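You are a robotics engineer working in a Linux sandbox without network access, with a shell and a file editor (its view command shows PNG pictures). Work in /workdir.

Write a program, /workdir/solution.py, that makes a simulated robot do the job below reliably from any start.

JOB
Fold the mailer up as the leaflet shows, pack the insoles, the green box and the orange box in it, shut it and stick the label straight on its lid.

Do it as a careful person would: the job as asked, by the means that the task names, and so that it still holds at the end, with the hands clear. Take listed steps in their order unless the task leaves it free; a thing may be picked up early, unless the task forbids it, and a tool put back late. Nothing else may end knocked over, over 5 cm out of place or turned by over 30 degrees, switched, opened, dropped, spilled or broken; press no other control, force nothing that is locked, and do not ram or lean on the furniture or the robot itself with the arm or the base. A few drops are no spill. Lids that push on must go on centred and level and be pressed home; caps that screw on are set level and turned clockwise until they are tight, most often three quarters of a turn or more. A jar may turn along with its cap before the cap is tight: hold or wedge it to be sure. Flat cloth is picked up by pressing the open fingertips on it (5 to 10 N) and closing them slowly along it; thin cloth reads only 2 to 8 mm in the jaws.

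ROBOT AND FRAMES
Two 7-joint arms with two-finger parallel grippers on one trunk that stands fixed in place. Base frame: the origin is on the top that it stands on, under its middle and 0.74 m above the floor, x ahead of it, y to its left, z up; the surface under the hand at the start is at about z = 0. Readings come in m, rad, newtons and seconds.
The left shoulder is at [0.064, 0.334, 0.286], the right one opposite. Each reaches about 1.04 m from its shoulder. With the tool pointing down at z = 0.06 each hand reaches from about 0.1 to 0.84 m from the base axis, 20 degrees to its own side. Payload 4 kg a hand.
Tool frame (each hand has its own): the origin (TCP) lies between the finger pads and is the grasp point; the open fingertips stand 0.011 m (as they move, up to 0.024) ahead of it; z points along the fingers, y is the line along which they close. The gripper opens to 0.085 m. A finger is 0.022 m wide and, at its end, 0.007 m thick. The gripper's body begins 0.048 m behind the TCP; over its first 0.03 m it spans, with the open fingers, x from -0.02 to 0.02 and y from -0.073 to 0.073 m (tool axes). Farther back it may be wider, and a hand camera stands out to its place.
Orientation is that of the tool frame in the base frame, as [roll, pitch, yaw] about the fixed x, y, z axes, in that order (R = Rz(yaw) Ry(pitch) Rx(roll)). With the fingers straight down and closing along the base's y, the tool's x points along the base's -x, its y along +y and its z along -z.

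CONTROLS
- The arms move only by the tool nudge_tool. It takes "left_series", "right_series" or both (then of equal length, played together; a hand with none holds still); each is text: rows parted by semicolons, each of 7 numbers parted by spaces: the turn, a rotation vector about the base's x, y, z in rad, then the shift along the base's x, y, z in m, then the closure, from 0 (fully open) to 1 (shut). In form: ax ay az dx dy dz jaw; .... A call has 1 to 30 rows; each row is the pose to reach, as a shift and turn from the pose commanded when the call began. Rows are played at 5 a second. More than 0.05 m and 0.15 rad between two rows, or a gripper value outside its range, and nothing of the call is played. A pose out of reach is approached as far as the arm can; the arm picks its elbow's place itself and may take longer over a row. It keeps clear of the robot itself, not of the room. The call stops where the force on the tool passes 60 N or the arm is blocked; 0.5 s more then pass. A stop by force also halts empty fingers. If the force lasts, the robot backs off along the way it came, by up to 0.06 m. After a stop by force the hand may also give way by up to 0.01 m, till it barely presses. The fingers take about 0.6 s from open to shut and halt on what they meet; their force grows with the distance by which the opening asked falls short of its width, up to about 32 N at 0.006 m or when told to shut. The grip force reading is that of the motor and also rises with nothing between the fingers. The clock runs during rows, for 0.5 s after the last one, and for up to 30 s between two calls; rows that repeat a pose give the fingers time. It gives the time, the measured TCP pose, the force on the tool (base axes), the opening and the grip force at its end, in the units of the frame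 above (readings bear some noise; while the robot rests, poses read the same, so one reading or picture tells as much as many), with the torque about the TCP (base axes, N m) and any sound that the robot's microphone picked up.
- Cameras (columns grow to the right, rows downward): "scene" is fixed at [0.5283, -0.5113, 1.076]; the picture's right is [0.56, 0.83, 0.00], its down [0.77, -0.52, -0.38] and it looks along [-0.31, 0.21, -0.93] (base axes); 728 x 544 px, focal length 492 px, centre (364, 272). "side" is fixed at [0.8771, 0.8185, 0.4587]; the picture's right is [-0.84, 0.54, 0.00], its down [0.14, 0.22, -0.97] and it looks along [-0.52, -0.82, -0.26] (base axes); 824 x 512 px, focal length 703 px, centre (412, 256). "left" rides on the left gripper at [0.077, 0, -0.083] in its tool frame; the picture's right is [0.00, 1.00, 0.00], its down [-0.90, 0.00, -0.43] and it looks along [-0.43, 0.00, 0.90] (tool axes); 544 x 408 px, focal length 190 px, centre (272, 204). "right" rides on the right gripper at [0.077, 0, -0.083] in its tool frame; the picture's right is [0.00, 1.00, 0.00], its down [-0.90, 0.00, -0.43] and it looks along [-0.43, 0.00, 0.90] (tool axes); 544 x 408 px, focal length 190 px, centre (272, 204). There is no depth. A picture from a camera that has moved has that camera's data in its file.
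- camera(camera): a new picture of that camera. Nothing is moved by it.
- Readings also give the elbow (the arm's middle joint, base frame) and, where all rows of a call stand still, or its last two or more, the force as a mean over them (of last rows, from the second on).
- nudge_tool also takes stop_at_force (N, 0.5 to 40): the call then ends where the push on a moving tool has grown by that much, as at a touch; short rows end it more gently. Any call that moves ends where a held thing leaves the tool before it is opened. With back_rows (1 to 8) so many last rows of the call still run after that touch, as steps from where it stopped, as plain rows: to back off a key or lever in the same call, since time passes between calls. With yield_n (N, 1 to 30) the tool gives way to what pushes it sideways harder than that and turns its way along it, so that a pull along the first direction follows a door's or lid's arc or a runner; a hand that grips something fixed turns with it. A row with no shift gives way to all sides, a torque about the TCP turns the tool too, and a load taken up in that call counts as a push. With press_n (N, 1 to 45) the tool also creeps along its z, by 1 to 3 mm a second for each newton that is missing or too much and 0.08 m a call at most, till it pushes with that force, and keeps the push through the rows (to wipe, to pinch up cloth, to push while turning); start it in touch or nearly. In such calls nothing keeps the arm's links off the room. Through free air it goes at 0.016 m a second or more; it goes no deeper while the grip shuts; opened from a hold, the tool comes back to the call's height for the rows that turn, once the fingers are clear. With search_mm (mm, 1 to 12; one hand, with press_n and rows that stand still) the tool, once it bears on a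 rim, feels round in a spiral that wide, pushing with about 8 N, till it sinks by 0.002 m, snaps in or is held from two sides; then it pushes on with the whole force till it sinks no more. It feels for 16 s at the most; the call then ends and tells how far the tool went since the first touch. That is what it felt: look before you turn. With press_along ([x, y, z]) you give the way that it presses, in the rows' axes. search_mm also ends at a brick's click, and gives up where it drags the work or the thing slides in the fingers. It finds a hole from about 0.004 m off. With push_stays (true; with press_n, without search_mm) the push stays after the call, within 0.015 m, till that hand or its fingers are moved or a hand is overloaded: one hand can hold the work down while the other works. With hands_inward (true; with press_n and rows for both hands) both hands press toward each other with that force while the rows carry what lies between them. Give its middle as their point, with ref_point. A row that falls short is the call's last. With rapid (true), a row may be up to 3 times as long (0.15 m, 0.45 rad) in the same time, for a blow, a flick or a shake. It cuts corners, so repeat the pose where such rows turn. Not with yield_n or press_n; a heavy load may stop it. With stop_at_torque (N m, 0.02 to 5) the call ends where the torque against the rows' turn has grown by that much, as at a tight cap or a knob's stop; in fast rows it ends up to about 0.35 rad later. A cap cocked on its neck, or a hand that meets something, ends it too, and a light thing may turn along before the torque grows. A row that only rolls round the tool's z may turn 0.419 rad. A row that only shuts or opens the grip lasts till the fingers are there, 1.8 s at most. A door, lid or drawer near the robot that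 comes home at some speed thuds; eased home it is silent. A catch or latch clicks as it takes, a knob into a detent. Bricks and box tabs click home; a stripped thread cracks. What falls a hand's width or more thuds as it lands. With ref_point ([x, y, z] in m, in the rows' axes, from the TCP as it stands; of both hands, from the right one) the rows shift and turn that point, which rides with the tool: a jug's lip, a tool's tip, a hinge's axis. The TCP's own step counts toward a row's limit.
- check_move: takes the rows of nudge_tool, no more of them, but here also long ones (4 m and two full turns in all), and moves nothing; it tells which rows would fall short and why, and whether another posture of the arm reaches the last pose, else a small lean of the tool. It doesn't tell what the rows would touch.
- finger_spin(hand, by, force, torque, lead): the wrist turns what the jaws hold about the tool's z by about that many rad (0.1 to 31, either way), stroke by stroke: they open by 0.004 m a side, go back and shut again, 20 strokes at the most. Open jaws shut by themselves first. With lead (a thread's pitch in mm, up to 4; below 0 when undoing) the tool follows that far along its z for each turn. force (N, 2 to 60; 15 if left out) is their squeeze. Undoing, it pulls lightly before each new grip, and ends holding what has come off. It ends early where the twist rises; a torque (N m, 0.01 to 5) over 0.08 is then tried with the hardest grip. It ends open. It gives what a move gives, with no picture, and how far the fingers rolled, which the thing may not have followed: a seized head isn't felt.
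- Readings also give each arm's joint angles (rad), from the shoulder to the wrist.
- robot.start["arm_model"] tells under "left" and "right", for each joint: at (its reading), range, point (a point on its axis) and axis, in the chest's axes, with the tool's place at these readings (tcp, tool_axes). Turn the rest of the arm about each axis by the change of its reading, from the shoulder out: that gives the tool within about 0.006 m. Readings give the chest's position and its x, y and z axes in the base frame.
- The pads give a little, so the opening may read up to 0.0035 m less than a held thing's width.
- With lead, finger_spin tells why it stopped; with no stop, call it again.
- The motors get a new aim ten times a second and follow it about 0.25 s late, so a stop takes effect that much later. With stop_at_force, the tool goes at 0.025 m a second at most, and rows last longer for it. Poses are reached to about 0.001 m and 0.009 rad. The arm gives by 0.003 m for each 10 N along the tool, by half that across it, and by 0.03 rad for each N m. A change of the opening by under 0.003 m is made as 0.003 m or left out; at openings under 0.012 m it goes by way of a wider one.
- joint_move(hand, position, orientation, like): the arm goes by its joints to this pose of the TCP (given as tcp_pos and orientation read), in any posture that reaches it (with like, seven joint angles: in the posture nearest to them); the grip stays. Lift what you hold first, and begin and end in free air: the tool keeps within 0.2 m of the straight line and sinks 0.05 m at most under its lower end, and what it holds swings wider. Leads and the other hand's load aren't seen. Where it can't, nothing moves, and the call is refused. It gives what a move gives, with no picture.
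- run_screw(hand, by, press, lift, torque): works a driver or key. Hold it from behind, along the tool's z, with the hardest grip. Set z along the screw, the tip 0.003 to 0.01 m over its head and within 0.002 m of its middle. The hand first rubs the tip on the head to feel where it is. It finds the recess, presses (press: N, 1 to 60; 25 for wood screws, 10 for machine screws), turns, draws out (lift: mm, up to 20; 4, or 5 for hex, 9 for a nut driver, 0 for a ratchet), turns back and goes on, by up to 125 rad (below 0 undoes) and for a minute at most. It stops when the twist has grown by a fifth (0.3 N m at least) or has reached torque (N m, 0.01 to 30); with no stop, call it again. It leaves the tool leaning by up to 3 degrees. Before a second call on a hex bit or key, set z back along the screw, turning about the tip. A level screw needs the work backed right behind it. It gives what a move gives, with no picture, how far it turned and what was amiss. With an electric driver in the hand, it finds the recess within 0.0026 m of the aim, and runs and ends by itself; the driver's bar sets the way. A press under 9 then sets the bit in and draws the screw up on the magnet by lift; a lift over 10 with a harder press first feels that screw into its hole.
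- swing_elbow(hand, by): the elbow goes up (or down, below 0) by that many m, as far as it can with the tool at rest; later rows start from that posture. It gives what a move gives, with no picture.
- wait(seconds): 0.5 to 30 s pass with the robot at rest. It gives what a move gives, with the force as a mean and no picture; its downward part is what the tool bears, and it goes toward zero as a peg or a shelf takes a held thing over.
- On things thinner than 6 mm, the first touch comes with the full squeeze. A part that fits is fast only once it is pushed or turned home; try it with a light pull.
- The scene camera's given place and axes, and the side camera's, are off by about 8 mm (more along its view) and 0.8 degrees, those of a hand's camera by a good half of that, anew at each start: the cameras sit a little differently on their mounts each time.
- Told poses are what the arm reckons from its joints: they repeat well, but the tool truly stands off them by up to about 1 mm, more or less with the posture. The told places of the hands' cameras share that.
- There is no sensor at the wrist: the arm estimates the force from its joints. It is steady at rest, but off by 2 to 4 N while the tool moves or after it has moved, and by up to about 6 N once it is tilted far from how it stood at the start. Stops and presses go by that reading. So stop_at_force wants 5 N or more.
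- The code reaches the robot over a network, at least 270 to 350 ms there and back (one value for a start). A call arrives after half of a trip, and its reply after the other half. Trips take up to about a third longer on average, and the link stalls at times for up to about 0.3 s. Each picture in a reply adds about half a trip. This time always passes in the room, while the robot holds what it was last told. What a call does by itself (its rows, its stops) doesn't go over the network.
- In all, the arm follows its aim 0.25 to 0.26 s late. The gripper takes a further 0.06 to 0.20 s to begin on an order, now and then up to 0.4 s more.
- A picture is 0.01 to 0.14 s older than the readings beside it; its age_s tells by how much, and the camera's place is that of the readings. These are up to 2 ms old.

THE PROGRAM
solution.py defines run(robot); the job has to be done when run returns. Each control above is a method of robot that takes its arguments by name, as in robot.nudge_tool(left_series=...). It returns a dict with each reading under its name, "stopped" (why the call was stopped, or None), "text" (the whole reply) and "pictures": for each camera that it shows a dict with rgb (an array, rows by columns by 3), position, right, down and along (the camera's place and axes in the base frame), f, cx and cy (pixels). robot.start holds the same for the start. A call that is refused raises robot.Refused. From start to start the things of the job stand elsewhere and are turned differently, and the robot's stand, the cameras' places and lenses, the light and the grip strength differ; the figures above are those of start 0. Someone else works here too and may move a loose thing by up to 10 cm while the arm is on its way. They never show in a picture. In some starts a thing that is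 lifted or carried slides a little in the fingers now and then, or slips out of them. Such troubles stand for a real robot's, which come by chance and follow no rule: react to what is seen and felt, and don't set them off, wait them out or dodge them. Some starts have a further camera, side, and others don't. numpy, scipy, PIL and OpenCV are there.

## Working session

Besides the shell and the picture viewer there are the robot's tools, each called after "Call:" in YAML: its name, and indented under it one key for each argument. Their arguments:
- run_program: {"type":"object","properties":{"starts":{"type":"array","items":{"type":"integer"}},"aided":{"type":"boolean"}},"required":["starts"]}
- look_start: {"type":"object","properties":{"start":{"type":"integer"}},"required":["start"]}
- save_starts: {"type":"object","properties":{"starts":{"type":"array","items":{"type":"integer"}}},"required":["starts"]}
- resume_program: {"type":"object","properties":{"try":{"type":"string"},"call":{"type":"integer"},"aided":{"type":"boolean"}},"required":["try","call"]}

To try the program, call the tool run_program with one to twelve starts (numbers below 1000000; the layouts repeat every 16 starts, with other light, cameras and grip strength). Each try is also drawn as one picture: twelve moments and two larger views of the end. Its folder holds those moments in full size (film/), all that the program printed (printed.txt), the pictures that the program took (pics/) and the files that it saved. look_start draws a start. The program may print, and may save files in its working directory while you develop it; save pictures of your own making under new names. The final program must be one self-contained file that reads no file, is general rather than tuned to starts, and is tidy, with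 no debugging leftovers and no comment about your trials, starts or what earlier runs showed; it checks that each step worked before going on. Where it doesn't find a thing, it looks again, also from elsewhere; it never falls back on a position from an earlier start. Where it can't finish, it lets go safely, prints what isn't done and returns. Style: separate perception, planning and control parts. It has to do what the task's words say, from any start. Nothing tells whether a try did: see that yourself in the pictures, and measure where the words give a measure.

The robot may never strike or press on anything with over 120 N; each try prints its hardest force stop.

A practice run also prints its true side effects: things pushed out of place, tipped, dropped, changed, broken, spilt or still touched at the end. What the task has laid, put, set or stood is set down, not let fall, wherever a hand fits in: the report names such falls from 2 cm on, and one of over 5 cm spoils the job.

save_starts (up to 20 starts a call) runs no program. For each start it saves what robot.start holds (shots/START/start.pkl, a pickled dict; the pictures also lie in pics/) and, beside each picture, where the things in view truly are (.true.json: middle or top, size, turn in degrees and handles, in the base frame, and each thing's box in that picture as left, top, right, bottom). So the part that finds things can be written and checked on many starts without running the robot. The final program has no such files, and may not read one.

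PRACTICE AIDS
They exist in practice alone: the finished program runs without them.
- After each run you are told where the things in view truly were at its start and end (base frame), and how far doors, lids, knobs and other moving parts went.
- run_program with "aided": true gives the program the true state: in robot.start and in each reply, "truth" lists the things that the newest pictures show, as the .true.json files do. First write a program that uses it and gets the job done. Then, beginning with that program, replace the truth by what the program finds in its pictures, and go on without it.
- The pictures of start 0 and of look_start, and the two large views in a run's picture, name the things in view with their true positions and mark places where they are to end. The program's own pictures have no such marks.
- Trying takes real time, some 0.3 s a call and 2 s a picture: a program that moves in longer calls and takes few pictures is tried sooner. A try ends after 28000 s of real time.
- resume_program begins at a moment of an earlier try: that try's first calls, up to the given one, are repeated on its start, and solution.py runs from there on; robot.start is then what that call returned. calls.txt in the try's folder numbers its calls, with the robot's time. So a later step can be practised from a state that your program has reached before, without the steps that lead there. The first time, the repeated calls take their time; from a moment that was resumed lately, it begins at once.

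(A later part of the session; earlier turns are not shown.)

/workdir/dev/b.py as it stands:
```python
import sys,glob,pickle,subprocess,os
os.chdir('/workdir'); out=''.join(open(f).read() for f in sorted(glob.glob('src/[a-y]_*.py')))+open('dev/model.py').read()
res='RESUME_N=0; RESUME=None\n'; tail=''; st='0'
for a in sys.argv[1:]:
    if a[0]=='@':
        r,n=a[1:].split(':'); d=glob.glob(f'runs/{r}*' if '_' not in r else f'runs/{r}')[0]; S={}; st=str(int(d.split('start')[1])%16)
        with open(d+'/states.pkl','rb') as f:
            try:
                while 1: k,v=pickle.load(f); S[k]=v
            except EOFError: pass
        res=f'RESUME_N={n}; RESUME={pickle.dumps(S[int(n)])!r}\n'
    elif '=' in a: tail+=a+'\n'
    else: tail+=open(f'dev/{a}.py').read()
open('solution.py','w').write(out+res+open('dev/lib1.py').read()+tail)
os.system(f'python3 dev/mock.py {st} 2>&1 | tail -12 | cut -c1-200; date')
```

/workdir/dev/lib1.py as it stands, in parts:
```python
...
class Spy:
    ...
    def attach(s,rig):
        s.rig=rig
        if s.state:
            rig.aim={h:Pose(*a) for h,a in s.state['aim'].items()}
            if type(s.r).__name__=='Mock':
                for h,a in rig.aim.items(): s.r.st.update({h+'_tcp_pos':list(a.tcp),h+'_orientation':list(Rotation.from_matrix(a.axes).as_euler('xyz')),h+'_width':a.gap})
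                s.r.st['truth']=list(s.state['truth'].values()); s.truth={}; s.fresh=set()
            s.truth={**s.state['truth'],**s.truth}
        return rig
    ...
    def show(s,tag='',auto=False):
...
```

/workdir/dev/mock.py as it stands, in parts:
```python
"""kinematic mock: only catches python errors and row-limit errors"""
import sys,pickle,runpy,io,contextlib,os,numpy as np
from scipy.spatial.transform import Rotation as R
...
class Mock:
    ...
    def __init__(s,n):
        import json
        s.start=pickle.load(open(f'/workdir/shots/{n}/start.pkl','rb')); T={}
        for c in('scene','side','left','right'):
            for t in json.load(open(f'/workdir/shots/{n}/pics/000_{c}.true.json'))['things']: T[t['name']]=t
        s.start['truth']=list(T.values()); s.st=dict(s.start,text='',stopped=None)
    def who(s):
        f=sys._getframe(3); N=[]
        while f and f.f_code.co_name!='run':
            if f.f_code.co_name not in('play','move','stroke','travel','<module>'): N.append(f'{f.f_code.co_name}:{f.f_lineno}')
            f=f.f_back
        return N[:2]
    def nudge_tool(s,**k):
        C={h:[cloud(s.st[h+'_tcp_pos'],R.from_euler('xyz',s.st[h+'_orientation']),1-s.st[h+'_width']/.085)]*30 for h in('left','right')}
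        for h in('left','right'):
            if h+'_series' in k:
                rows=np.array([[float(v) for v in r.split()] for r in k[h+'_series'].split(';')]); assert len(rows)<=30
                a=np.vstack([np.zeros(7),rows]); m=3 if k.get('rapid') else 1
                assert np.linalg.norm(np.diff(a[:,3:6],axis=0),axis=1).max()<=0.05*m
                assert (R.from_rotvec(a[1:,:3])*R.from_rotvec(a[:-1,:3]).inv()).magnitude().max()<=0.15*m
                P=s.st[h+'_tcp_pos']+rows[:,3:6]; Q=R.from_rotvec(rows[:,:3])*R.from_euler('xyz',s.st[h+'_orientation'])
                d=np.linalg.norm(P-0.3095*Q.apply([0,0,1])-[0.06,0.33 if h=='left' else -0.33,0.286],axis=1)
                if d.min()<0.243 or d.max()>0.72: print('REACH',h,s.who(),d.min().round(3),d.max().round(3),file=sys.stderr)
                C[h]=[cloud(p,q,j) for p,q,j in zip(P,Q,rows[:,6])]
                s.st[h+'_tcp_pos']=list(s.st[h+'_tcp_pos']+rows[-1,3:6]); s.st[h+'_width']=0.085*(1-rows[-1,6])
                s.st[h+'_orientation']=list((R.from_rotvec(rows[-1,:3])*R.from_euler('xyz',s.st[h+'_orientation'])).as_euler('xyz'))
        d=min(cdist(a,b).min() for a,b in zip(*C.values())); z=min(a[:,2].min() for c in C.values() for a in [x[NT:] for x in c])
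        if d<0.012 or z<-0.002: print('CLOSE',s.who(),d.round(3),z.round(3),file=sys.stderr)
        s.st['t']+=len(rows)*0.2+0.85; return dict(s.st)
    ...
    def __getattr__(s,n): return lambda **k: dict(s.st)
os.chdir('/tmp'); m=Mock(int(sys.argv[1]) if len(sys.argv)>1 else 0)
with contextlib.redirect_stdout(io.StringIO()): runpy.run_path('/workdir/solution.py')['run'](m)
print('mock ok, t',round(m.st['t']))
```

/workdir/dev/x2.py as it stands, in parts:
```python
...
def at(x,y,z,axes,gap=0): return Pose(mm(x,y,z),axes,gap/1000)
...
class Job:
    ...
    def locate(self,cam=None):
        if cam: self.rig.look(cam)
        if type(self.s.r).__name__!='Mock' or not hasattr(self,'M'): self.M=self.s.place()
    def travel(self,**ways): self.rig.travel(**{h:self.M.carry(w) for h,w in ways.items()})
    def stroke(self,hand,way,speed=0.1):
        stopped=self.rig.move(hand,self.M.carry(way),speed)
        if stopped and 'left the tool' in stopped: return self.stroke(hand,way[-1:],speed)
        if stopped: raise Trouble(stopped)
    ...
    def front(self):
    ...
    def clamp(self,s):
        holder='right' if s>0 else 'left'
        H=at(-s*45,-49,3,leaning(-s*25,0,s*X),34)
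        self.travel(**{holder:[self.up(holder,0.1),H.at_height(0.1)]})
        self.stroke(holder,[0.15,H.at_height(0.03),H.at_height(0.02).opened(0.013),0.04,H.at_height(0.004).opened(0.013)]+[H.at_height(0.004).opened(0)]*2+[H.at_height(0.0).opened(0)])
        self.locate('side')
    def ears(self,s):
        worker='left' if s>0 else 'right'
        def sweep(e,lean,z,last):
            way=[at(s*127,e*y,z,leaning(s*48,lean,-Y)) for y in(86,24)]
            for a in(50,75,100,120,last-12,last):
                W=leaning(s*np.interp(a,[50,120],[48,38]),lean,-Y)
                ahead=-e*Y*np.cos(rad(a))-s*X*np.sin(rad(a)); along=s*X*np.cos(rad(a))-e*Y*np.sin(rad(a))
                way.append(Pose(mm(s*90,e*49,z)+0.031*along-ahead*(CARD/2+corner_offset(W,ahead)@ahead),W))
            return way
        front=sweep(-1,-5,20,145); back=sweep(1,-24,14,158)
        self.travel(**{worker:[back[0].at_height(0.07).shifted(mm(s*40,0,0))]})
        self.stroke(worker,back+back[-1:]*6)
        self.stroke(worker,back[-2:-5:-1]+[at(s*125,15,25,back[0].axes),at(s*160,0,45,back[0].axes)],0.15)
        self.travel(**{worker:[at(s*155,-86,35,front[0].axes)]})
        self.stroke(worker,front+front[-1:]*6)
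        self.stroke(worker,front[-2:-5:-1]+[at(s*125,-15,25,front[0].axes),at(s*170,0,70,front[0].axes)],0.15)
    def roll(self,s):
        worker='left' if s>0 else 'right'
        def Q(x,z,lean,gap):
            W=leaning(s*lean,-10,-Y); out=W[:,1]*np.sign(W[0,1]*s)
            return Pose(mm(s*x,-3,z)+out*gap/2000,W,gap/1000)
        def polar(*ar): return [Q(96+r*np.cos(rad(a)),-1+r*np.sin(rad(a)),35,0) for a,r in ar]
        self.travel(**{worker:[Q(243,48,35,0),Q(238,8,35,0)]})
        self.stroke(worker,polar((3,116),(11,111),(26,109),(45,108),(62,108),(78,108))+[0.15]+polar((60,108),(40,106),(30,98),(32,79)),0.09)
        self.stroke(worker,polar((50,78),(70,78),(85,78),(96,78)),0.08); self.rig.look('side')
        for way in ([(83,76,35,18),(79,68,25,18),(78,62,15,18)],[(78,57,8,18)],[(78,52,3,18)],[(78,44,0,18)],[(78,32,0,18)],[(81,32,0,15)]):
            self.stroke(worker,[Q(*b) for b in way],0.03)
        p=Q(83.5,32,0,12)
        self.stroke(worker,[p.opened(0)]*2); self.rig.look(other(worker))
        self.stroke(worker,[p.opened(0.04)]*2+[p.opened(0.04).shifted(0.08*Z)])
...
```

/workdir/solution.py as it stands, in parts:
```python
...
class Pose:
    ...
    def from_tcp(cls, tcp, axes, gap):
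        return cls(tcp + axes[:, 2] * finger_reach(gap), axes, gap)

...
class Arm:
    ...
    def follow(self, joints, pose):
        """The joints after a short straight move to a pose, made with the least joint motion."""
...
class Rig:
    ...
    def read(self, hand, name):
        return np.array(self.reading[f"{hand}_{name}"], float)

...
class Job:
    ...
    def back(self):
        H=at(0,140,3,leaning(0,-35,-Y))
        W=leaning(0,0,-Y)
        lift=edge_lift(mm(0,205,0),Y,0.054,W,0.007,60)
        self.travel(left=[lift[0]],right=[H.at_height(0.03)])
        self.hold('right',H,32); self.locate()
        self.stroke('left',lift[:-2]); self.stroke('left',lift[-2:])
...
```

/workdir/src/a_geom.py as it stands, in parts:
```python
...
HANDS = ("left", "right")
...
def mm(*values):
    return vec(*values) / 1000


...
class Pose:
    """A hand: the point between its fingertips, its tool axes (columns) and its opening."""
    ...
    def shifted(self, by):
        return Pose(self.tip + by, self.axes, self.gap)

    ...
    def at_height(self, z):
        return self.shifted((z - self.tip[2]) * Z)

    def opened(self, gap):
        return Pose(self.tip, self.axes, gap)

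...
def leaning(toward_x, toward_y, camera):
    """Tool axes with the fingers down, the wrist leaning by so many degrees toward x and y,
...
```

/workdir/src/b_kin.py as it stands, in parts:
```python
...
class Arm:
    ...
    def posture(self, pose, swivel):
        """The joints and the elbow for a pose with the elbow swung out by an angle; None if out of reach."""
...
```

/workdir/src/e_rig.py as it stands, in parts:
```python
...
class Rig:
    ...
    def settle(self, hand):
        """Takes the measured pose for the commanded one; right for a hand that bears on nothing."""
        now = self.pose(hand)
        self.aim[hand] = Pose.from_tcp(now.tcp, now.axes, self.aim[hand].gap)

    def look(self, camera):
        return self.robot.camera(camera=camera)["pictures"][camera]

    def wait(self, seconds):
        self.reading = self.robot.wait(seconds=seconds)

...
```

```bash
cd /workdir && cat > dev/lg.py <<'E'
import json,sys,glob,numpy as np
np.set_printoptions(precision=2,suppress=True,linewidth=200)
ABBR={'front wall':'F','back wall':'B','lid':'L','tuck flap':'K'}
for _s,_a in(('right','+'),('left','-')):
    ABBR.update({f'{_s} front ear':'Ef'+_a,f'{_s} back ear':'Eb'+_a,f'{_s} outer wall':'O'+_a,f'{_s} wall top':'T'+_a,f'{_s} inner wall':'I'+_a,f'{_s} lid wing':'W'+_a})
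d=glob.glob(f'/workdir/runs/{sys.argv[1]}*')[0]; lo,hi=map(int,sys.argv[2].split('-')); keys=sys.argv[3:]; M=None
for l in open(d+'/log.jsonl'):
    r=json.loads(l); T=r.get('truth') or []
    if isinstance(T,dict): T=T['things']
    T={t['name']:t for t in T}; M=T.get('mailer',M)
    if not lo<=r['n']<=hi: continue
    o=f"{r['n']} {r['call'][:5]} t{r.get('t',0):.0f} "
    for k in keys:
        if k in('l','r','lj','rj'):
            h={'l':'left','r':'right'}[k[0]]
            if h+'_tcp_pos' not in r: continue
            if k[1:]: o+=str(np.array(r[h+'_joint angles']))+' '; continue
            a=np.radians(M['yaw']); p=(np.array(r[h+'_tcp_pos'])-[*M['centre'][:2],0])*1000
            o+=f"{k}({p[0]*np.cos(a)+p[1]*np.sin(a):.0f},{-p[0]*np.sin(a)+p[1]*np.cos(a):.0f},{p[2]:.0f}) "
        for n,a in ABBR.items():
            if a==k and 'mailer '+n in T: o+=f"{a}={T['mailer '+n]['now']} "
    if o.count(' ')>3: print(o)
E
python3 dev/lg.py 029 9-62 F B L | paste - - -; python3 dev/lg.py 035 41-56 B l lj I+
```

```text
9 wait t28 F=146.2 B=0.1 L=-0.0 	10 nudge t31 F=86.2 B=0.1 L=-0.0 	11 nudge t35 F=86.2 B=0.0 
12 nudge t37 F=83.0 B=0.0 	13 nudge t39 F=82.6 B=0.0 	14 nudge t41 F=82.7 B=-0.0 
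15 camer t0 F=82.7 B=-0.0 	16 joint t51 B=-0.0 L=0.1 	17 nudge t54 F=82.7 B=-0.0 L=0.1 
18 nudge t56 F=82.7 B=-0.0 L=0.1 	19 nudge t61 F=82.7 B=-0.0 L=0.1 	20 nudge t62 F=82.7 B=-0.0 L=0.1 
21 nudge t63 F=82.7 B=-0.0 L=0.0 	22 nudge t66 L=0.0 	23 nudge t68 L=0.0 
24 nudge t70 L=6.4 	25 nudge t72 B=27.5 L=13.4 	26 nudge t75 B=74.8 L=11.6 
27 nudge t78 F=82.7 L=9.0 	28 nudge t80 F=82.7 B=133.2 L=0.9 	29 nudge t82 F=82.7 B=140.2 L=0.9 
30 nudge t83 F=82.7 B=145.3 L=0.9 	31 wait t90 F=73.0 B=153.8 L=-3.1 	32 camer t0 F=72.4 B=154.1 L=-3.2 
33 nudge t94 F=71.2 L=1.6 	34 nudge t95 F=71.2 L=1.5 	35 nudge t98 L=1.5 
36 nudge t100 F=71.2 B=91.1 L=1.5 	37 nudge t102 F=71.2 B=91.1 L=1.5 	38 camer t0 F=71.2 B=91.1 L=1.5 
39 nudge t108 F=71.2 B=91.1 L=1.5 	40 nudge t109 F=71.2 B=91.1 L=1.5 	41 nudge t110 F=71.2 B=91.1 L=1.5 
42 nudge t113 F=71.2 B=91.1 L=1.5 	43 nudge t114 F=71.2 B=91.1 L=1.5 	44 camer t0 F=71.2 B=91.1 L=1.5 
45 nudge t119 F=84.5 	47 nudge t124 F=80.7 	48 nudge t128 F=80.7 
49 nudge t131 F=80.7 	50 nudge t132 F=80.7 B=80.9 	51 nudge t136 F=76.3 
62 nudge t152 F=75.1 		
41 start t110 B=91.1 l(211,0,96) [ 0.12  0.83 -1.21  2.06  0.97  1.   -1.83] I+=22.4 
42 nudge t114 l(211,0,96) [ 0.12  0.83 -1.21  2.06  0.97  0.99 -1.83] I+=22.4 
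43 nudge t117 B=82.3 l(210,-4,96) [ 0.12  0.83 -1.21  2.06  0.97  0.99 -1.83] I+=22.0 
44 camer t0 B=82.3 I+=22.0 
45 nudge t120 B=82.3 l(184,78,86) [-0.42  1.3  -1.24  2.49  1.88  0.29 -2.08] I+=22.0 
46 nudge t125 B=79.8 l(84,23,32) [ 0.33  0.9  -0.45  2.07  1.92 -0.41 -2.44] I+=23.1 
47 nudge t127 B=79.0 l(181,-0,60) [-0.12  0.93 -0.56  2.23  1.96 -0.46 -2.11] I+=23.1 
48 nudge t129 B=79.0 l(176,-82,50) [-0.25  1.01 -0.73  2.2   1.51 -0.23 -1.66] I+=23.1 
49 nudge t133 B=79.0 l(90,-16,39) [ 0.25  0.87 -0.58  2.2   0.79 -0.23 -1.36] I+=23.1 
50 nudge t136 B=79.0 l(190,4,86) [-0.13  0.81 -0.57  2.48  1.12 -0.48 -1.33] I+=23.1 
51 nudge t138 B=79.0 l(253,0,27) [-0.32  0.95 -0.75  2.38  1.84 -0.04 -1.98] I+=23.1 
52 nudge t143 B=79.0 l(179,-1,61) [-0.01  0.78 -0.66  2.31  1.73 -0.17 -2.16] I+=22.8 
53 nudge t145 B=79.0 l(104,-2,96) [ 0.31  0.64 -0.48  2.17  1.96 -0.3  -2.63] 
54 camer t0 B=79.0 
55 nudge t148 B=79.0 l(94,-2,83) [ 1.39  0.73  0.82  1.92  2.07 -0.97 -3.06] I+=22.8 
56 nudge t149 B=79.0 l(92,-3,80) [ 1.63  1.02  1.29  1.83  1.94 -1.38 -3.06] I+=22.8 
```

```bash
cd /workdir
python3 - <<'E'
import re
s=open('/workdir/dev/mock.py').read()
s=s.replace("""                C[h]=[cloud""","""                J=np.array(s.st[h+'_joint angles']); JJ=[]
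                p0,q0=np.array(s.st[h+'_tcp_pos']),R.from_euler('xyz',s.st[h+'_orientation'])
                for p,q in zip(P,Q):
                    for u in(.25,.5,.75,1): J=s.arms[h].follow(J,G['Pose'].from_tcp(p0+u*(p-p0),(R.from_rotvec(u*(q*q0.inv()).as_rotvec())*q0).as_matrix(),0))
                    p0,q0=p,q; JJ.append(J)
                JJ=np.array(JJ); s.st[h+'_joint angles']=list(J); m=np.minimum(JJ-s.arms[h].limits[:,0],s.arms[h].limits[:,1]-JJ).min(0)
                if m.min()<0.03 or abs(JJ[:,5]).min()<0.2: print('JOINT',h,s.who(),'j',m.argmin()+1,m.min().round(2),'j6',abs(JJ[:,5]).min().round(2),file=sys.stderr)
                if os.environ.get('JV')==h: print(s.who()[:1],J.round(2),file=sys.stderr)
                C[h]=[cloud""")
s=s.replace("s.st=dict(s.start,text='',stopped=None)","s.st=dict(s.start,text='',stopped=None); s.arms=G['Rig'](s).arms")
s=s.replace("os.chdir('/tmp'); m=","os.chdir('/tmp'); G=runpy.run_path('/workdir/solution.py'); m=").replace("runpy.run_path('/workdir/solution.py')['run'](m)","G['run'](m)")
open('/workdir/dev/mock.py','w').write(s)
s=open('/workdir/dev/lib1.py').read()
s=s.replace("h+'_width':a.gap})","h+'_width':a.gap,h+'_joint angles':RESUME_J[h]})")
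open('/workdir/dev/lib1.py','w').write(s)
s=open('/workdir/dev/b.py').read()
s=s.replace("""!r}\\n'
    elif""","""!r}\\n'
        L=[l for l in map(json.loads,open(d+'/log.jsonl')) if l['n']<=int(n) and 'left_width' in l][-1]
        res+='RESUME_J=%r\\n'%{h:L[h+'_joint angles'] for h in('left','right')}
    elif""").replace("import sys,","import json,sys,").replace("tail -12","tail -40")
open('/workdir/dev/b.py','w').write(s)
E
JV=left python3 dev/b.py x2 @029:41 'DO="j.clamp(1); j.ears(1); j.roll(1)"'
```

```text
JOINT right ['clamp:502'] j 4 0.19 j6 0.14
JOINT right ['clamp:503'] j 4 0.11 j6 0.13
JOINT left ['ears:515'] j 4 0.06 j6 0.2
['ears:515'] [-0.41  1.24 -1.19  2.47  1.83  0.21 -2.02]
JOINT left ['ears:516'] j 4 0.08 j6 0.02
['ears:516'] [ 0.31  0.91 -0.47  2.04  2.03 -0.41 -2.54]
['ears:517'] [-0.13  0.94 -0.57  2.2   2.03 -0.47 -2.17]
JOINT left ['ears:518'] j 4 0.33 j6 0.18
['ears:518'] [-0.28  1.04 -0.79  2.17  1.7  -0.18 -1.82]
JOINT left ['ears:519'] j 4 0.2 j6 0.12
['ears:519'] [ 0.25  0.87 -0.58  2.19  0.83 -0.21 -1.38]
['ears:520'] [-0.16  0.82 -0.62  2.46  1.14 -0.43 -1.34]
JOINT left ['roll:527'] j 4 0.12 j6 0.1
['roll:527'] [-0.27  0.91 -0.69  2.37  1.91 -0.1  -2.06]
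JOINT left ['roll:528'] j 4 0.18 j6 0.02
['roll:528'] [ 0.    0.77 -0.64  2.29  1.87 -0.19 -2.29]
['roll:529'] [ 0.31  0.65 -0.48  2.15  2.01 -0.32 -2.67]
JOINT left ['roll:531'] j 7 -0.4 j6 0.3
['roll:531'] [ 0.9   0.61  0.08  1.89  2.54 -0.65 -3.45]
JOINT left ['roll:531'] j 7 -0.57 j6 0.78
['roll:531'] [ 1.02  0.65  0.18  1.79  2.66 -0.78 -3.63]
JOINT left ['roll:531'] j 7 -0.67 j6 0.87
['roll:531'] [ 1.09  0.7   0.24  1.71  2.72 -0.87 -3.73]
JOINT left ['roll:531'] j 7 -0.72 j6 0.89
['roll:531'] [ 1.12  0.73  0.26  1.66  2.75 -0.91 -3.77]
JOINT left ['roll:531'] j 7 -0.71 j6 0.89
['roll:531'] [ 1.11  0.75  0.25  1.67  2.74 -0.89 -3.76]
JOINT left ['roll:531'] j 7 -0.71 j6 0.89
['roll:531'] [ 1.11  0.75  0.25  1.67  2.74 -0.89 -3.76]
JOINT left ['roll:533'] j 7 -0.71 j6 0.88
['roll:533'] [ 1.11  0.75  0.25  1.68  2.74 -0.88 -3.76]
JOINT left ['roll:534'] j 7 -0.77 j6 0.88
['roll:534'] [ 1.14  0.62  0.29  1.61  2.8  -1.07 -3.82]
mock ok, t 44
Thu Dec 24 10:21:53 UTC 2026
```

```bash
cd /workdir && python3 - <<'E'
s=open('/workdir/dev/mock.py').read()
s=s.replace("    def wait(s","""    def swing_elbow(s,hand,by):
        J=s.arms[hand].posture(G['Pose'].from_tcp(np.array(s.st[hand+'_tcp_pos']),R.from_euler('xyz',s.st[hand+'_orientation']).as_matrix(),0),0)[0]
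        if s.st[hand+'_joint angles'][5]<0: print('FLIPPED',hand,file=sys.stderr)
        s.st[hand+'_joint angles']=list(J); s.st['t']+=3; return dict(s.st)
    def wait(s""")
open('/workdir/dev/mock.py','w').write(s)
s=open('/workdir/src/e_rig.py').read()
s+='''
    def raise_elbow(self, hand):
        self.reading = self.robot.swing_elbow(hand=hand, by=0.3)
        self.settle(hand)
'''
open('/workdir/src/e_rig.py','w').write(s)
s=open('/workdir/dev/x2.py').read()
s=s.replace("""H.at_height(0.1)]})
        self.stroke(holder,[0.15""","""H.at_height(0.1)]})
        for hand in HANDS: self.rig.raise_elbow(hand)
        self.stroke(holder,[0.15""").replace("*2+[H.at_height(0.0).opened(0)])","*2)")
s=s.replace("front=sweep(-1,-5,20,145); back=sweep(1,-24,14,158)","front=sweep(-1,0,20,168); back=sweep(1,-24,14,162)").replace("[-1:]*6)","[-1:]*10)")
s=s.replace("""        self.travel(**{worker:[at(s*155,-86""","""        self.locate(); self.travel(**{worker:[at(s*155,-86""")
s=s.replace("    def roll(self,s):","""    def nudge(self,s):
        worker='left' if s>0 else 'right'; W=leaning(s*40,-15,-Y)
        self.travel(**{worker:[at(s*165,10,112,W),at(s*160,100,112,W),at(s*120,100,112,W)]})
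        self.stroke(worker,[at(s*120,85,112,W),0.04,at(s*120,54,112,W),at(s*120,54,112,W),at(s*120,70,112,W),0.15,at(s*165,75,112,W)]); self.locate('side')
    def roll(self,s):""")
open('/workdir/dev/x2.py','w').write(s)
E
python3 dev/b.py x2 @029:41 'DO="j.clamp(1); j.ears(1); j.nudge(1); j.roll(1); j.travel(right=[at(-250,-50,150,leaning(0,0,-Y))]); j.clamp(-1); j.ears(-1); j.nudge(-1); j.roll(-1)"'
```

```text
JOINT right ['clamp:506'] j 4 0.19 j6 0.14
JOINT left ['ears:520'] j 4 0.06 j6 0.0
JOINT left ['ears:521'] j 4 0.07 j6 0.0
JOINT left ['ears:522'] j 4 0.33 j6 0.09
JOINT left ['ears:523'] j 4 0.3 j6 0.02
JOINT left ['ears:524'] j 4 0.15 j6 0.14
REACH left ['ears:525'] 0.243 0.334
JOINT left ['ears:525'] j 4 0.02 j6 0.32
JOINT left ['nudge:528'] j 4 0.02 j6 0.02
JOINT left ['nudge:529'] j 4 0.08 j6 0.01
JOINT left ['roll:536'] j 4 0.1 j6 0.03
JOINT left ['roll:537'] j 4 0.18 j6 0.01
JOINT left ['roll:538'] j 4 0.26 j6 0.09
JOINT left ['roll:540'] j 4 0.38 j6 0.14
JOINT left ['clamp:508'] j 4 0.56 j6 0.14
mock ok, t 117
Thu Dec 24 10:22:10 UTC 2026
```

```bash
cd /workdir && sed -i 's/if m.min()<0.03 or abs(JJ\[:,5\]).min()<0.2:/if m.min()<0.02:/' dev/mock.py && sed -i 's/at(s\*170,0,70,front\[0\].axes)/at(s*160,-10,70,front[0].axes)/' dev/x2.py && python3 dev/b.py x2 @029:41 'DO="j.clamp(1); j.ears(1); j.nudge(1); j.roll(1)"'
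```

```text
mock ok, t 56
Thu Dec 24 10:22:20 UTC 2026
```

Call:
resume_program:
  try: "029_start0"
  call: 41
  aided: true

```text
start 0: the program ran to its end; ended at 171 s after 28 calls; force stops 0; side effects: order box is still touched; order box front is still touched; picture: runs/036_start0/film.png
truly, at the start (base frame, m): mailer middle [0.221, -0.22, 0.002], turned 96.0 degrees; insoles middle [0.16, -0.588, 0.017], turned -103.0 degrees; mailer inside top [0.217, -0.221, 0.003], turned 96.0 degrees; green box middle [0.081, -0.571, 0.017], turned -103.0 degrees; orange box middle [-0.002, -0.552, 0.017], turned -103.0 degrees; label middle [0.225, 0.164, 0.075], turned 73.0 degrees; work t-shirt middle [-0.052, -0.832, 0.048], its own corners (two of the hem, then the upper outer ends) [[-0.061, -0.738, 0.008], [-0.033, -0.842, 0.006], [-0.181, -0.751, 0.016], [0.007, -0.763, 0.005]], the middle of its top edge [-0.085, -0.942, 0.008], 12% lying open; mailer right front ear middle [0.288, -0.102, 0.002], turned to -0.0 degrees (shut 90.0, open 0.0); laundry tub middle [-0.075, -0.84, 0.043], turned -180.0 degrees; mailer right inner wall middle [0.202, -0.03, 0.002], turned to -0.0 degrees (shut 90.0, open 0.0); mailer right wall top middle [0.206, -0.063, 0.002], turned to -0.0 degrees (shut 90.0, open 0.0); mailer right outer wall middle [0.209, -0.097, 0.002], turned to -0.0 degrees (shut 90.0, open 0.0); mailer front wall middle [0.3, -0.212, 0.002], turned to 0.0 degrees (shut 90.0, open 0.0); label feeder middle [0.178, 0.179, 0.038], turned 73.0 degrees; goods board middle [0.086, -0.572, 0.005], turned -103.0 degrees; mailer right back ear middle [0.133, -0.117, 0.002], turned to 0.0 degrees (shut 90.0, open 0.0)
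truly, at the end (base frame, m): mailer middle [0.285, -0.159, 0.002], turned 89.0 degrees; insoles middle [0.16, -0.588, 0.017], turned -103.0 degrees; mailer inside top [0.281, -0.159, 0.003], turned 89.0 degrees; green box middle [0.081, -0.571, 0.017], turned -103.0 degrees; orange box middle [-0.002, -0.552, 0.017], turned -103.0 degrees; label middle [0.225, 0.164, 0.075], turned 73.0 degrees; mailer left front ear middle [0.336, -0.271, 0.031], turned to -9.4 degrees (shut 90.0, open 0.0); mailer front wall middle [0.334, -0.16, 0.032], turned to 90.1 degrees (shut 90.0, open 0.0); mailer left outer wall middle [0.283, -0.283, 0.002], turned to 0.3 degrees (shut 90.0, open 0.0); mailer right lid wing middle [0.201, -0.054, 0.103], turned to 1.4 degrees (shut 90.0, open 0.0); mailer right front ear middle [0.314, -0.07, 0.031], turned to 90.5 degrees (shut 90.0, open 0.0); mailer left wall top middle [0.283, -0.317, 0.002], turned to -0.8 degrees (shut 90.0, open 0.0); mailer right back ear middle [0.238, -0.05, 0.033], turned to 30.6 degrees (shut 90.0, open 0.0); mailer back wall middle [0.226, -0.158, 0.03], turned to 69.8 degrees (shut 90.0, open 0.0); mailer left back ear middle [0.219, -0.268, 0.027], turned to -17.1 degrees (shut 90.0, open 0.0); mailer lid middle [0.199, -0.158, 0.103], turned to -0.1 degrees (shut 90.0, open 0.0)
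truly, parts that move: mailer right front ear turns from 90 (shut) to 0 (open) degrees: -0 at the start, -11.8 to 164 on the way, 90.5 at the end; mailer right inner wall turns from 90 (shut) to 0 (open) degrees: -0 at the start, -0 to 26.9 on the way, 23.3 at the end; mailer right wall top turns from 90 (shut) to 0 (open) degrees: -0 at the start, -1.3 to 2.8 on the way, -1.3 at the end; mailer right outer wall turns from 90 (shut) to 0 (open) degrees: -0 at the start, -0 to 4.1 on the way, 0.2 at the end; mailer front wall turns from 90 (shut) to 0 (open) degrees: 0 at the start, 0 to 93.1 on the way, 90.1 at the end; mailer right back ear turns from 90 (shut) to 0 (open) degrees: 0 at the start, -22.5 to 30.7 on the way, 30.6 at the end; mailer right lid wing turns from 90 (shut) to 0 (open) degrees: 0.2 at the start, -1.4 to 1.5 on the way, 1.4 at the end; mailer back wall turns from 90 (shut) to 0 (open) degrees: 91.1 at the start, 69.7 to 91.1 on the way, 69.8 at the end
[42] travel t114 M(284,-161,2|89|0) F=71 K=23 Ef+=-12 Eb+=-22 I+=22 Ef-=-12 
  STOP 45 stopped in row 7 (right hand): the held thing left the tool; the commanded pose is now the measured one
[45] clamp t123 M(283,-157,2|90|0) F=89 B=82 Ef+=-9 Ef-=-9 |r w2.9 
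[46] clamp t124 |r F(-0,0,13) e(1,1,4) 
[48] travel t127 Eb-=-22 
[49] ears t133 M(306,-189,2|86|0) F=93 B=73 Eb+=8 O+=4 T+=3 I+=27 |l F(39,14,9) e(27,22,-3) |r F(-34,-5,27) e(-29,-20,3) 
[50] ears t135 M(283,-159,2|89|0) F=90 B=83 Eb+=31 O+=0 T+=0 I+=20 |r F(-0,-1,12) e(1,1,3) 
[51] travel t137 Eb-=-17 |r F(-0,-1,17) e(1,1,3) 
[52] ears t142 M(285,-160,2|89|0) Ef+=164 |r F(-1,-0,11) e(-0,-0,3) 
[53] ears t144 Ef+=91 |r F(2,-1,15) e(-0,-0,3) 
[55] nudge t150 B=91 
[58] roll t156 B=70 I+=23 
[59] roll t159 |r F(-1,-2,10) e(0,-0,3) 
[61] roll t161 |r F(0,-2,6) e(0,-0,3) 
[63] roll t163 |r F(1,-1,14) e(0,-0,3) 
[65] roll t166 |r F(-1,-2,8) e(0,-0,3) 
[67] roll t169 |l w3.1 |r F(-1,-1,15) e(0,-0,3) 
[69] end t171 M(285,-159,2|89|0) F=90 B=70 Ef+=90 Eb+=31 Ef-=-9 Eb-=-17 |l w40.0 |r F(1,-1,15) e(0,-0,3)
```

```bash
cd /workdir && python3 - <<'E'
s=open('/workdir/dev/x2.py').read()
s=s.replace("way=[at(s*127,e*y,z,leaning(s*48,lean,-Y)) for y in(86,24)]","way=[at(s*127,e*y,30,leaning(s*45,lean,-Y)) for y in(86,24)]")
s=s.replace("W=leaning(s*np.interp(a,[50,120],[48,38]),lean,-Y)","W=leaning(s*np.interp(a,[25,75],[45,31]),lean,-Y)").replace("mm(s*90,e*49,z)+0.031","mm(s*90,e*49,np.interp(a,[25,90],[30,z]))+0.031")
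s=s.replace("at(s*125,15,25,back[0].axes),at(s*160,0,45,back[0].axes)","at(s*125,15,28,back[3].axes),at(s*150,0,45,back[2].axes)").replace("at(s*125,-15,25,front[0].axes),at(s*160,-10,70,front[0].axes)","at(s*125,-15,28,front[3].axes),at(s*160,-10,70,front[2].axes)")
s=s.replace("self.rig.raise_elbow(hand)\n","self.rig.raise_elbow(hand)\n")
open('/workdir/dev/x2.py','w').write(s)
E
python3 dev/b.py x2 @036:47 'DO="j.ears(1); j.nudge(1); j.roll(1)"'
```

```text
REACH left ['nudge:528'] 0.236 0.311
JOINT left ['nudge:528'] j 4 0.0 j6 0.03
mock ok, t 44
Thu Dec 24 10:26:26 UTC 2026
```

```bash
cd /workdir && sed -i "s/W=leaning(s\*40,-15,-Y)/W=leaning(s*20,-18,-Y)/; s/,112,W)/,122,W)/g; s/at(s\*120,54,/at(s*120,56,/g" dev/x2.py && python3 dev/b.py x2 @036:47 'DO="j.ears(1); j.nudge(1); j.roll(1)"'
```

```text
mock ok, t 44
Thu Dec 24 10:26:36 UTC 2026
```

Call:
resume_program:
  try: "036_start0"
  call: 47
  aided: true

```text
start 0: the program ran to its end; ended at 171 s after 22 calls; force stops 0; side effects: order box is still touched; order box front is still touched; picture: runs/037_start0/film.png
truly, at the start (base frame, m): mailer middle [0.221, -0.22, 0.002], turned 96.0 degrees; insoles middle [0.16, -0.588, 0.017], turned -103.0 degrees; mailer inside top [0.217, -0.221, 0.003], turned 96.0 degrees; green box middle [0.081, -0.571, 0.017], turned -103.0 degrees; orange box middle [-0.002, -0.552, 0.017], turned -103.0 degrees; label middle [0.225, 0.164, 0.075], turned 73.0 degrees; work t-shirt middle [-0.052, -0.832, 0.048], its own corners (two of the hem, then the upper outer ends) [[-0.061, -0.738, 0.008], [-0.033, -0.842, 0.006], [-0.181, -0.751, 0.016], [0.007, -0.763, 0.005]], the middle of its top edge [-0.085, -0.942, 0.008],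 12% lying open; mailer right front ear middle [0.288, -0.102, 0.002], turned to -0.0 degrees (shut 90.0, open 0.0); laundry tub middle [-0.075, -0.84, 0.043], turned -180.0 degrees; mailer right inner wall middle [0.202, -0.03, 0.002], turned to -0.0 degrees (shut 90.0, open 0.0); mailer right wall top middle [0.206, -0.063, 0.002], turned to -0.0 degrees (shut 90.0, open 0.0); mailer right outer wall middle [0.209, -0.097, 0.002], turned to -0.0 degrees (shut 90.0, open 0.0); mailer front wall middle [0.3, -0.212, 0.002], turned to 0.0 degrees (shut 90.0, open 0.0); label feeder middle [0.178, 0.179, 0.038], turned 73.0 degrees; goods board middle [0.086, -0.572, 0.005], turned -103.0 degrees; mailer right back ear middle [0.133, -0.117, 0.002], turned to 0.0 degrees (shut 90.0, open 0.0)
truly, at the end (base frame, m): mailer middle [0.285, -0.158, 0.002], turned 89.0 degrees; insoles middle [0.16, -0.588, 0.017], turned -103.0 degrees; mailer inside top [0.281, -0.158, 0.003], turned 89.0 degrees; green box middle [0.081, -0.571, 0.017], turned -103.0 degrees; orange box middle [-0.002, -0.552, 0.017], turned -103.0 degrees; label middle [0.225, 0.164, 0.075], turned 73.0 degrees; mailer left front ear middle [0.335, -0.269, 0.031], turned to -9.4 degrees (shut 90.0, open 0.0); mailer front wall middle [0.334, -0.158, 0.032], turned to 90.1 degrees (shut 90.0, open 0.0); mailer right lid wing middle [0.237, -0.053, 0.11], turned to 1.4 degrees (shut 90.0, open 0.0); mailer right inner wall middle [0.286, -0.05, 0.074], turned to 37.4 degrees (shut 90.0, open 0.0); mailer left outer wall middle [0.283, -0.282, 0.002], turned to 0.2 degrees (shut 90.0, open 0.0); mailer right wall top middle [0.287, -0.026, 0.052], turned to 53.8 degrees (shut 90.0, open 0.0); mailer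 right front ear middle [0.314, -0.068, 0.03], turned to 88.8 degrees (shut 90.0, open 0.0); mailer lid middle [0.234, -0.157, 0.11], turned to 0.9 degrees (shut 90.0, open 0.0); mailer right back ear middle [0.258, -0.066, 0.031], turned to 86.4 degrees (shut 90.0, open 0.0); mailer tuck flap middle [0.245, -0.157, 0.182], turned to 23.1 degrees (shut 90.0, open 0.0)
truly, parts that move: mailer right front ear turns from 90 (shut) to 0 (open) degrees: -0 at the start, -11.8 to 166.1 on the way, 88.8 at the end; mailer right inner wall turns from 90 (shut) to 0 (open) degrees: -0 at the start, -0 to 71.6 on the way, 37.4 at the end; mailer right wall top turns from 90 (shut) to 0 (open) degrees: -0 at the start, -0 to 98.1 on the way, 53.8 at the end; mailer right outer wall turns from 90 (shut) to 0 (open) degrees: -0 at the start, -0 to 90.5 on the way, 89 at the end; mailer front wall turns from 90 (shut) to 0 (open) degrees: 0 at the start, 0 to 90.3 on the way, 90.1 at the end; mailer right back ear turns from 90 (shut) to 0 (open) degrees: 0 at the start, -22.5 to 155.4 on the way, 86.4 at the end; mailer right lid wing turns from 90 (shut) to 0 (open) degrees: 0.2 at the start, 0.2 to 1.4 on the way, 1.4 at the end; mailer back wall turns from 90 (shut) to 0 (open) degrees: 91.1 at the start, 80.7 to 91.4 on the way, 90 at the end
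[48] travel t127 M(283,-157,2|90|0) F=90 B=82 Eb+=-22 I+=22 Ef-=-9 Eb-=-22 |r F(-0,0,14) e(1,1,4) |r w3.1 
[49] ears t132 Ef+=-9 Eb+=155 
[50] ears t135 Eb+=86 
[52] ears t142 Ef+=166 
[53] ears t144 Ef+=92 
[54] travel t147 K=23 
[55] nudge t150 B=91 
[58] roll t156 M(285,-158,2|89|0) O+=29 T+=8 I+=41 
[59] roll t159 Eb+=90 O+=90 I+=33 |l F(5,1,1) e(1,0,1) 
[61] roll t161 T+=46 I+=57 |l F(3,1,8) e(-1,-1,4) 
[62] roll t162 T+=64 |r F(0,-1,8) e(-0,0,3) 
[63] roll t163 T+=84 I+=52 |l F(1,0,4) e(-1,-1,3) 
[64] roll t164 T+=98 |r F(-1,-0,13) e(-0,0,3) 
[65] roll t166 Ef+=90 I+=62 
[66] roll t167 T+=96 I+=66 |l w18.7 |r F(-0,-1,8) e(-0,0,3) 
[67] roll t168 T+=92 I+=71 |l w17.9 |r F(-2,-1,15) e(0,0,3) 
[69] end t171 M(285,-158,2|89|0) F=90 K=23 Ef+=89 Eb+=86 T+=54 I+=37 Ef-=-9 |l w40.3 |r F(-2,-2,18) e(0,0,3)
```

```bash
cd /workdir && cat > dev/x3.py <<'E'
def t1(j,s=1):
    worker='left'
    def Q(x,z,lean,gap):
        W=leaning(s*lean,-10,-Y); out=W[:,1]*np.sign(W[0,1]*s)
        return Pose(mm(s*x,-3,z)+out*gap/2000,W,gap/1000)
    for way in ([(83,76,35,18),(79,68,25,18),(78,62,15,18),(78,57,8,18),(78,52,3,18),(77,46,0,18)],[(80,49,0,15)],[(83,52,0,12)],[(85,53,0,9)],[(85,46,0,9)],[(89.5,46,0,0)]*2,[(89.5,38,0,0)]):
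        j.stroke(worker,[Q(*b) for b in way],0.03); j.s.show()
    p=Q(83.5,42,0,12); j.rig.look('right')
    j.stroke(worker,[p.opened(0.04)]*2+[p.opened(0.04).shifted(0.08*Z)])
E
python3 dev/b.py x2 x3 @037:60 'DO="t1(j)"'
```

```text
mock ok, t 12
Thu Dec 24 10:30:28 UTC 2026
```

Call:
resume_program:
  try: "037_start0"
  call: 60
  aided: true

```text
start 0: the program ran to its end; ended at 173 s after 9 calls; force stops 0; side effects: order box is still touched; order box front is still touched; picture: runs/038_start0/film.png
truly, at the start (base frame, m): mailer middle [0.221, -0.22, 0.002], turned 96.0 degrees; insoles middle [0.16, -0.588, 0.017], turned -103.0 degrees; mailer inside top [0.217, -0.221, 0.003], turned 96.0 degrees; green box middle [0.081, -0.571, 0.017], turned -103.0 degrees; orange box middle [-0.002, -0.552, 0.017], turned -103.0 degrees; label middle [0.225, 0.164, 0.075], turned 73.0 degrees; work t-shirt middle [-0.052, -0.832, 0.048], its own corners (two of the hem, then the upper outer ends) [[-0.061, -0.738, 0.008], [-0.033, -0.842, 0.006], [-0.181, -0.751, 0.016], [0.007, -0.763, 0.005]], the middle of its top edge [-0.085, -0.942, 0.008], 12% lying open; mailer right front ear middle [0.288, -0.102, 0.002], turned to -0.0 degrees (shut 90.0, open 0.0); laundry tub middle [-0.075, -0.84, 0.043], turned -180.0 degrees; mailer right inner wall middle [0.202, -0.03, 0.002], turned to -0.0 degrees (shut 90.0, open 0.0); mailer right wall top middle [0.206, -0.063, 0.002], turned to -0.0 degrees (shut 90.0, open 0.0); mailer right outer wall middle [0.209, -0.097, 0.002], turned to -0.0 degrees (shut 90.0, open 0.0); mailer front wall middle [0.3, -0.212, 0.002], turned to 0.0 degrees (shut 90.0, open 0.0); label feeder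 middle [0.178, 0.179, 0.038], turned 73.0 degrees; goods board middle [0.086, -0.572, 0.005], turned -103.0 degrees; mailer right back ear middle [0.133, -0.117, 0.002], turned to 0.0 degrees (shut 90.0, open 0.0)
truly, at the end (base frame, m): mailer middle [0.285, -0.157, 0.002], turned 89.0 degrees; insoles middle [0.16, -0.588, 0.017], turned -103.0 degrees; mailer inside top [0.281, -0.157, 0.003], turned 89.0 degrees; green box middle [0.081, -0.571, 0.017], turned -103.0 degrees; orange box middle [-0.002, -0.552, 0.017], turned -103.0 degrees; label middle [0.225, 0.164, 0.075], turned 73.0 degrees; mailer left front ear middle [0.335, -0.269, 0.03], turned to -9.4 degrees (shut 90.0, open 0.0); mailer front wall middle [0.334, -0.158, 0.032], turned to 90.2 degrees (shut 90.0, open 0.0); mailer right lid wing middle [0.237, -0.052, 0.11], turned to 1.4 degrees (shut 90.0, open 0.0); mailer right inner wall middle [0.286, -0.047, 0.073], turned to 80.5 degrees (shut 90.0, open 0.0); mailer left outer wall middle [0.283, -0.281, 0.002], turned to 0.6 degrees (shut 90.0, open 0.0); mailer right wall top middle [0.287, -0.024, 0.053], turned to 11.8 degrees (shut 90.0, open 0.0); mailer tuck flap middle [0.245, -0.157, 0.182], turned to 23.1 degrees (shut 90.0, open 0.0); mailer lid middle [0.234, -0.156, 0.11], turned to 0.9 degrees (shut 90.0, open 0.0); mailer back wall middle [0.235, -0.156, 0.032], turned to 88.9 degrees (shut 90.0, open 0.0); mailer left wall top middle [0.282, -0.315, 0.002], turned to -0.9 degrees (shut 90.0, open 0.0)
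truly, parts that move: mailer right front ear turns from 90 (shut) to 0 (open) degrees: -0 at the start, -9.2 to 166.1 on the way, 90.3 at the end; mailer right inner wall turns from 90 (shut) to 0 (open) degrees: -0 at the start, -0 to 136.7 on the way, 80.5 at the end; mailer right wall top turns from 90 (shut) to 0 (open) degrees: -0 at the start, -0 to 27.6 on the way, 11.8 at the end; mailer right outer wall turns from 90 (shut) to 0 (open) degrees: -0 at the start, -0 to 90.5 on the way, 90.5 at the end; mailer front wall turns from 90 (shut) to 0 (open) degrees: 0 at the start, 0 to 90.3 on the way, 90.2 at the end; mailer right back ear turns from 90 (shut) to 0 (open) degrees: 0 at the start, -22.5 to 155.4 on the way, 90.3 at the end; mailer left front ear turns from 90 (shut) to 0 (open) degrees: -9.3 at the start, -9.4 to -9.3 on the way, -9.4 at the end; mailer left outer wall turns from 90 (shut) to 0 (open) degrees: 0.3 at the start, 0.2 to 0.6 on the way, 0.6 at the end
[61]  t162 M(285,-158,2|89|0) F=90 Ef+=92 Eb+=90 O+=90 T+=24 I+=124 Ef-=-9 |l F(1,-1,4) e(-0,-1,3) |r F(-1,-1,14) e(-0,0,3) |r w2.9 
[62]  t163 M(284,-158,2|89|0) F=90 Ef+=90 Eb+=90 O+=90 T+=20 I+=135 Ef-=-9 |r F(-1,-1,16) e(-0,0,3) 
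[63]  t165 M(284,-157,2|89|0) F=90 Ef+=90 Eb+=90 O+=90 T+=19 I+=137 Ef-=-9 |l w13.5 |r F(-1,-1,13) e(1,0,3) 
[64]  t166 M(284,-157,2|89|0) F=90 Ef+=90 Eb+=90 O+=90 T+=20 I+=137 Ef-=-9 |l w13.3 |r F(-0,-1,12) e(1,0,3) 
[65]  t168 M(284,-157,2|89|0) F=90 Ef+=90 Eb+=90 O+=90 T+=22 I+=136 Ef-=-9 |l F(0,2,8) e(-0,0,4) |r F(1,-1,11) e(1,0,3) 
[66]  t169 M(284,-157,2|89|0) F=90 Ef+=90 Eb+=90 O+=90 T+=23 I+=136 Ef-=-9 |l F(0,1,8) e(-0,0,5) |l w12.5 |r F(1,-1,11) e(1,0,3) 
[67]  t170 M(284,-157,2|89|0) F=90 Ef+=90 Eb+=90 O+=90 T+=26 I+=135 Ef-=-9 |l F(6,3,25) e(-0,0,12) |r F(1,-1,10) e(1,0,3) 
[69] end t173 M(285,-157,2|89|0) F=90 B=89 K=23 T+=12 I+=80 Ef-=-9 |l w40.3 |r F(-1,-1,9) e(1,-0,3)
```

```bash
cd /workdir && cat > dev/x3.py <<'E'
def t1(j,s=1):
    worker='left'
    def Q(x,z,lean,gap):
        W=leaning(s*lean,-10,-Y); out=W[:,1]*np.sign(W[0,1]*s)
        return Pose(mm(s*x,-3,z)+out*gap/2000,W,gap/1000)
    for way in ([(100,80,35,0),(100,80,35,22),(100,80,35,22)],[(88,75.5,35,22),(81.5,74,33,22),(75.7,68.8,25,22),(73,60.7,12,22),(73,51,3,22),(73,45,0,22)],[(76,47,0,18.7),(79,49,0,15.4)],[(82.5,52,0,12)],[(85.5,53,0,8.5)],[(85.5,46,0,8.5)],[(89.5,46,0,0)]*2,[(89.5,38,0,0)]):
        j.stroke(worker,[Q(*b) for b in way],0.03)
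    p=Q(83.5,42,0,12); j.rig.look('right')
    j.stroke(worker,[p.opened(0.04)]*2+[p.opened(0.04).shifted(0.08*Z)])
E
python3 dev/b.py x2 x3 @037:60 'DO="t1(j)"'
```

```text
mock ok, t 14
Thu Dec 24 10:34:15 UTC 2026
```

Call:
resume_program:
  try: "037_start0"
  call: 60
  aided: true

```text
start 0: the program ran to its end; ended at 175 s after 10 calls; force stops 0; side effects: order box is still touched; order box front is still touched; picture: runs/039_start0/film.png
truly, at the start (base frame, m): mailer middle [0.221, -0.22, 0.002], turned 96.0 degrees; insoles middle [0.16, -0.588, 0.017], turned -103.0 degrees; mailer inside top [0.217, -0.221, 0.003], turned 96.0 degrees; green box middle [0.081, -0.571, 0.017], turned -103.0 degrees; orange box middle [-0.002, -0.552, 0.017], turned -103.0 degrees; label middle [0.225, 0.164, 0.075], turned 73.0 degrees; work t-shirt middle [-0.052, -0.832, 0.048], its own corners (two of the hem, then the upper outer ends) [[-0.061, -0.738, 0.008], [-0.033, -0.842, 0.006], [-0.181, -0.751, 0.016], [0.007, -0.763, 0.005]], the middle of its top edge [-0.085, -0.942, 0.008], 12% lying open; mailer right front ear middle [0.288, -0.102, 0.002], turned to -0.0 degrees (shut 90.0, open 0.0); laundry tub middle [-0.075, -0.84, 0.043], turned -180.0 degrees; mailer right inner wall middle [0.202, -0.03, 0.002], turned to -0.0 degrees (shut 90.0, open 0.0); mailer right wall top middle [0.206, -0.063, 0.002], turned to -0.0 degrees (shut 90.0, open 0.0); mailer right outer wall middle [0.209, -0.097, 0.002], turned to -0.0 degrees (shut 90.0, open 0.0); mailer front wall middle [0.3, -0.212, 0.002], turned to 0.0 degrees (shut 90.0, open 0.0); label feeder middle [0.178, 0.179, 0.038], turned 73.0 degrees; goods board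 middle [0.086, -0.572, 0.005], turned -103.0 degrees; mailer right back ear middle [0.133, -0.117, 0.002], turned to 0.0 degrees (shut 90.0, open 0.0)
truly, at the end (base frame, m): mailer middle [0.284, -0.157, 0.002], turned 89.0 degrees; insoles middle [0.16, -0.588, 0.017], turned -103.0 degrees; mailer inside top [0.28, -0.157, 0.003], turned 89.0 degrees; green box middle [0.081, -0.571, 0.017], turned -103.0 degrees; orange box middle [-0.002, -0.552, 0.017], turned -103.0 degrees; label middle [0.225, 0.164, 0.075], turned 73.0 degrees; mailer left front ear middle [0.335, -0.269, 0.031], turned to -9.4 degrees (shut 90.0, open 0.0); mailer front wall middle [0.333, -0.158, 0.032], turned to 90.1 degrees (shut 90.0, open 0.0); mailer right lid wing middle [0.236, -0.052, 0.11], turned to 1.4 degrees (shut 90.0, open 0.0); mailer right inner wall middle [0.286, -0.05, 0.073], turned to 36.7 degrees (shut 90.0, open 0.0); mailer left outer wall middle [0.282, -0.281, 0.002], turned to 0.9 degrees (shut 90.0, open 0.0); mailer right wall top middle [0.286, -0.026, 0.052], turned to 55.5 degrees (shut 90.0, open 0.0); mailer tuck flap middle [0.245, -0.156, 0.182], turned to 23.1 degrees (shut 90.0, open 0.0); mailer lid middle [0.234, -0.156, 0.11], turned to 0.9 degrees (shut 90.0, open 0.0); mailer back wall middle [0.235, -0.156, 0.032], turned to 89.1 degrees (shut 90.0, open 0.0); mailer left wall top middle [0.282, -0.315, 0.002], turned to -0.9 degrees (shut 90.0, open 0.0)
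truly, parts that move: mailer right front ear turns from 90 (shut) to 0 (open) degrees: -0 at the start, -0 to 92.4 on the way, 89.4 at the end; mailer right inner wall turns from 90 (shut) to 0 (open) degrees: -0 at the start, -0 to 65.5 on the way, 36.7 at the end; mailer right wall top turns from 90 (shut) to 0 (open) degrees: -0 at the start, -0 to 98.6 on the way, 55.5 at the end; mailer right outer wall turns from 90 (shut) to 0 (open) degrees: -0 at the start, -0 to 90.5 on the way, 89.1 at the end; mailer front wall turns from 90 (shut) to 0 (open) degrees: 0 at the start, 0 to 90.7 on the way, 90.1 at the end; mailer right back ear turns from 90 (shut) to 0 (open) degrees: 0 at the start, 0 to 90.5 on the way, 89.4 at the end; mailer left front ear turns from 90 (shut) to 0 (open) degrees: -9.3 at the start, -9.4 to -9.3 on the way, -9.4 at the end; mailer right lid wing turns from 90 (shut) to 0 (open) degrees: 1.4 at the start, 1.4 to 1.4 on the way, 1.4 at the end
[61] t1 t161 M(285,-158,2|89|0) F=90 B=90 Ef+=92 Eb+=89 O+=84 T+=3 I+=27 Ef-=-9 |r F(-0,-1,13) e(-0,0,3) |r w2.9 
[62] t1 t164 O+=90 T+=98 I+=41 |l F(1,0,4) e(-0,-1,3) 
[63] t1 t166 I+=61 
[64] t1 t167 M(284,-157,4|89|1) Ef+=89 I+=63 |l w14.8 
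[65] t1 t169 T+=96 I+=66 O-=2 |l w14.3 
[66] t1 t170 M(284,-156,2|89|1) |l F(3,2,4) e(0,-1,2) 
[67] t1 t171 |l w14.3 
[68] t1 t172 |l F(7,5,19) e(0,0,10) 
[70] end t175 M(284,-157,2|89|0) F=90 B=89 K=23 T+=56 I+=37 Ef-=-9 |l w40.0 |r F(1,-1,14) e(1,0,3)
```

```bash
cd /workdir && cat > dev/x3.py <<'E'
def t1(j,s=1):
    worker='left'
    def Q(x,z,lean,gap):
        W=leaning(s*lean,-10,-Y); out=W[:,1]*np.sign(W[0,1]*s)
        return Pose(mm(s*x,-3,z)+out*gap/2000,W,gap/1000)
    for way in ([(100,80,35,0),(100,80,35,22),(100,80,35,22)],[(88,75.5,35,22),(81.5,74,33,22),(75.7,68.8,25,22),(73,60.7,12,22),(73,51,3,22),(73,45,0,22)],[(69.5,32,-5,25)],[(76.5,33,-3,18)],[(80,34,3,14.5)],[(82.5,35,9,12)],[(85.5,35,14,9)],[(85.5,34,7,9)],[(85.5,32,0,9)],[(89.5,32,0,0)]*2,[(89.5,30,-5,0)]):
        j.stroke(worker,[Q(*b) for b in way],0.03)
    p=Q(83.5,42,0,12); j.rig.look('right')
    j.stroke(worker,[p.opened(0.04)]*2+[p.opened(0.04).shifted(0.08*Z)])
E
python3 dev/b.py x2 x3 @037:60 'DO="t1(j)"'
```

```text
mock ok, t 17
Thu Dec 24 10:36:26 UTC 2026
```

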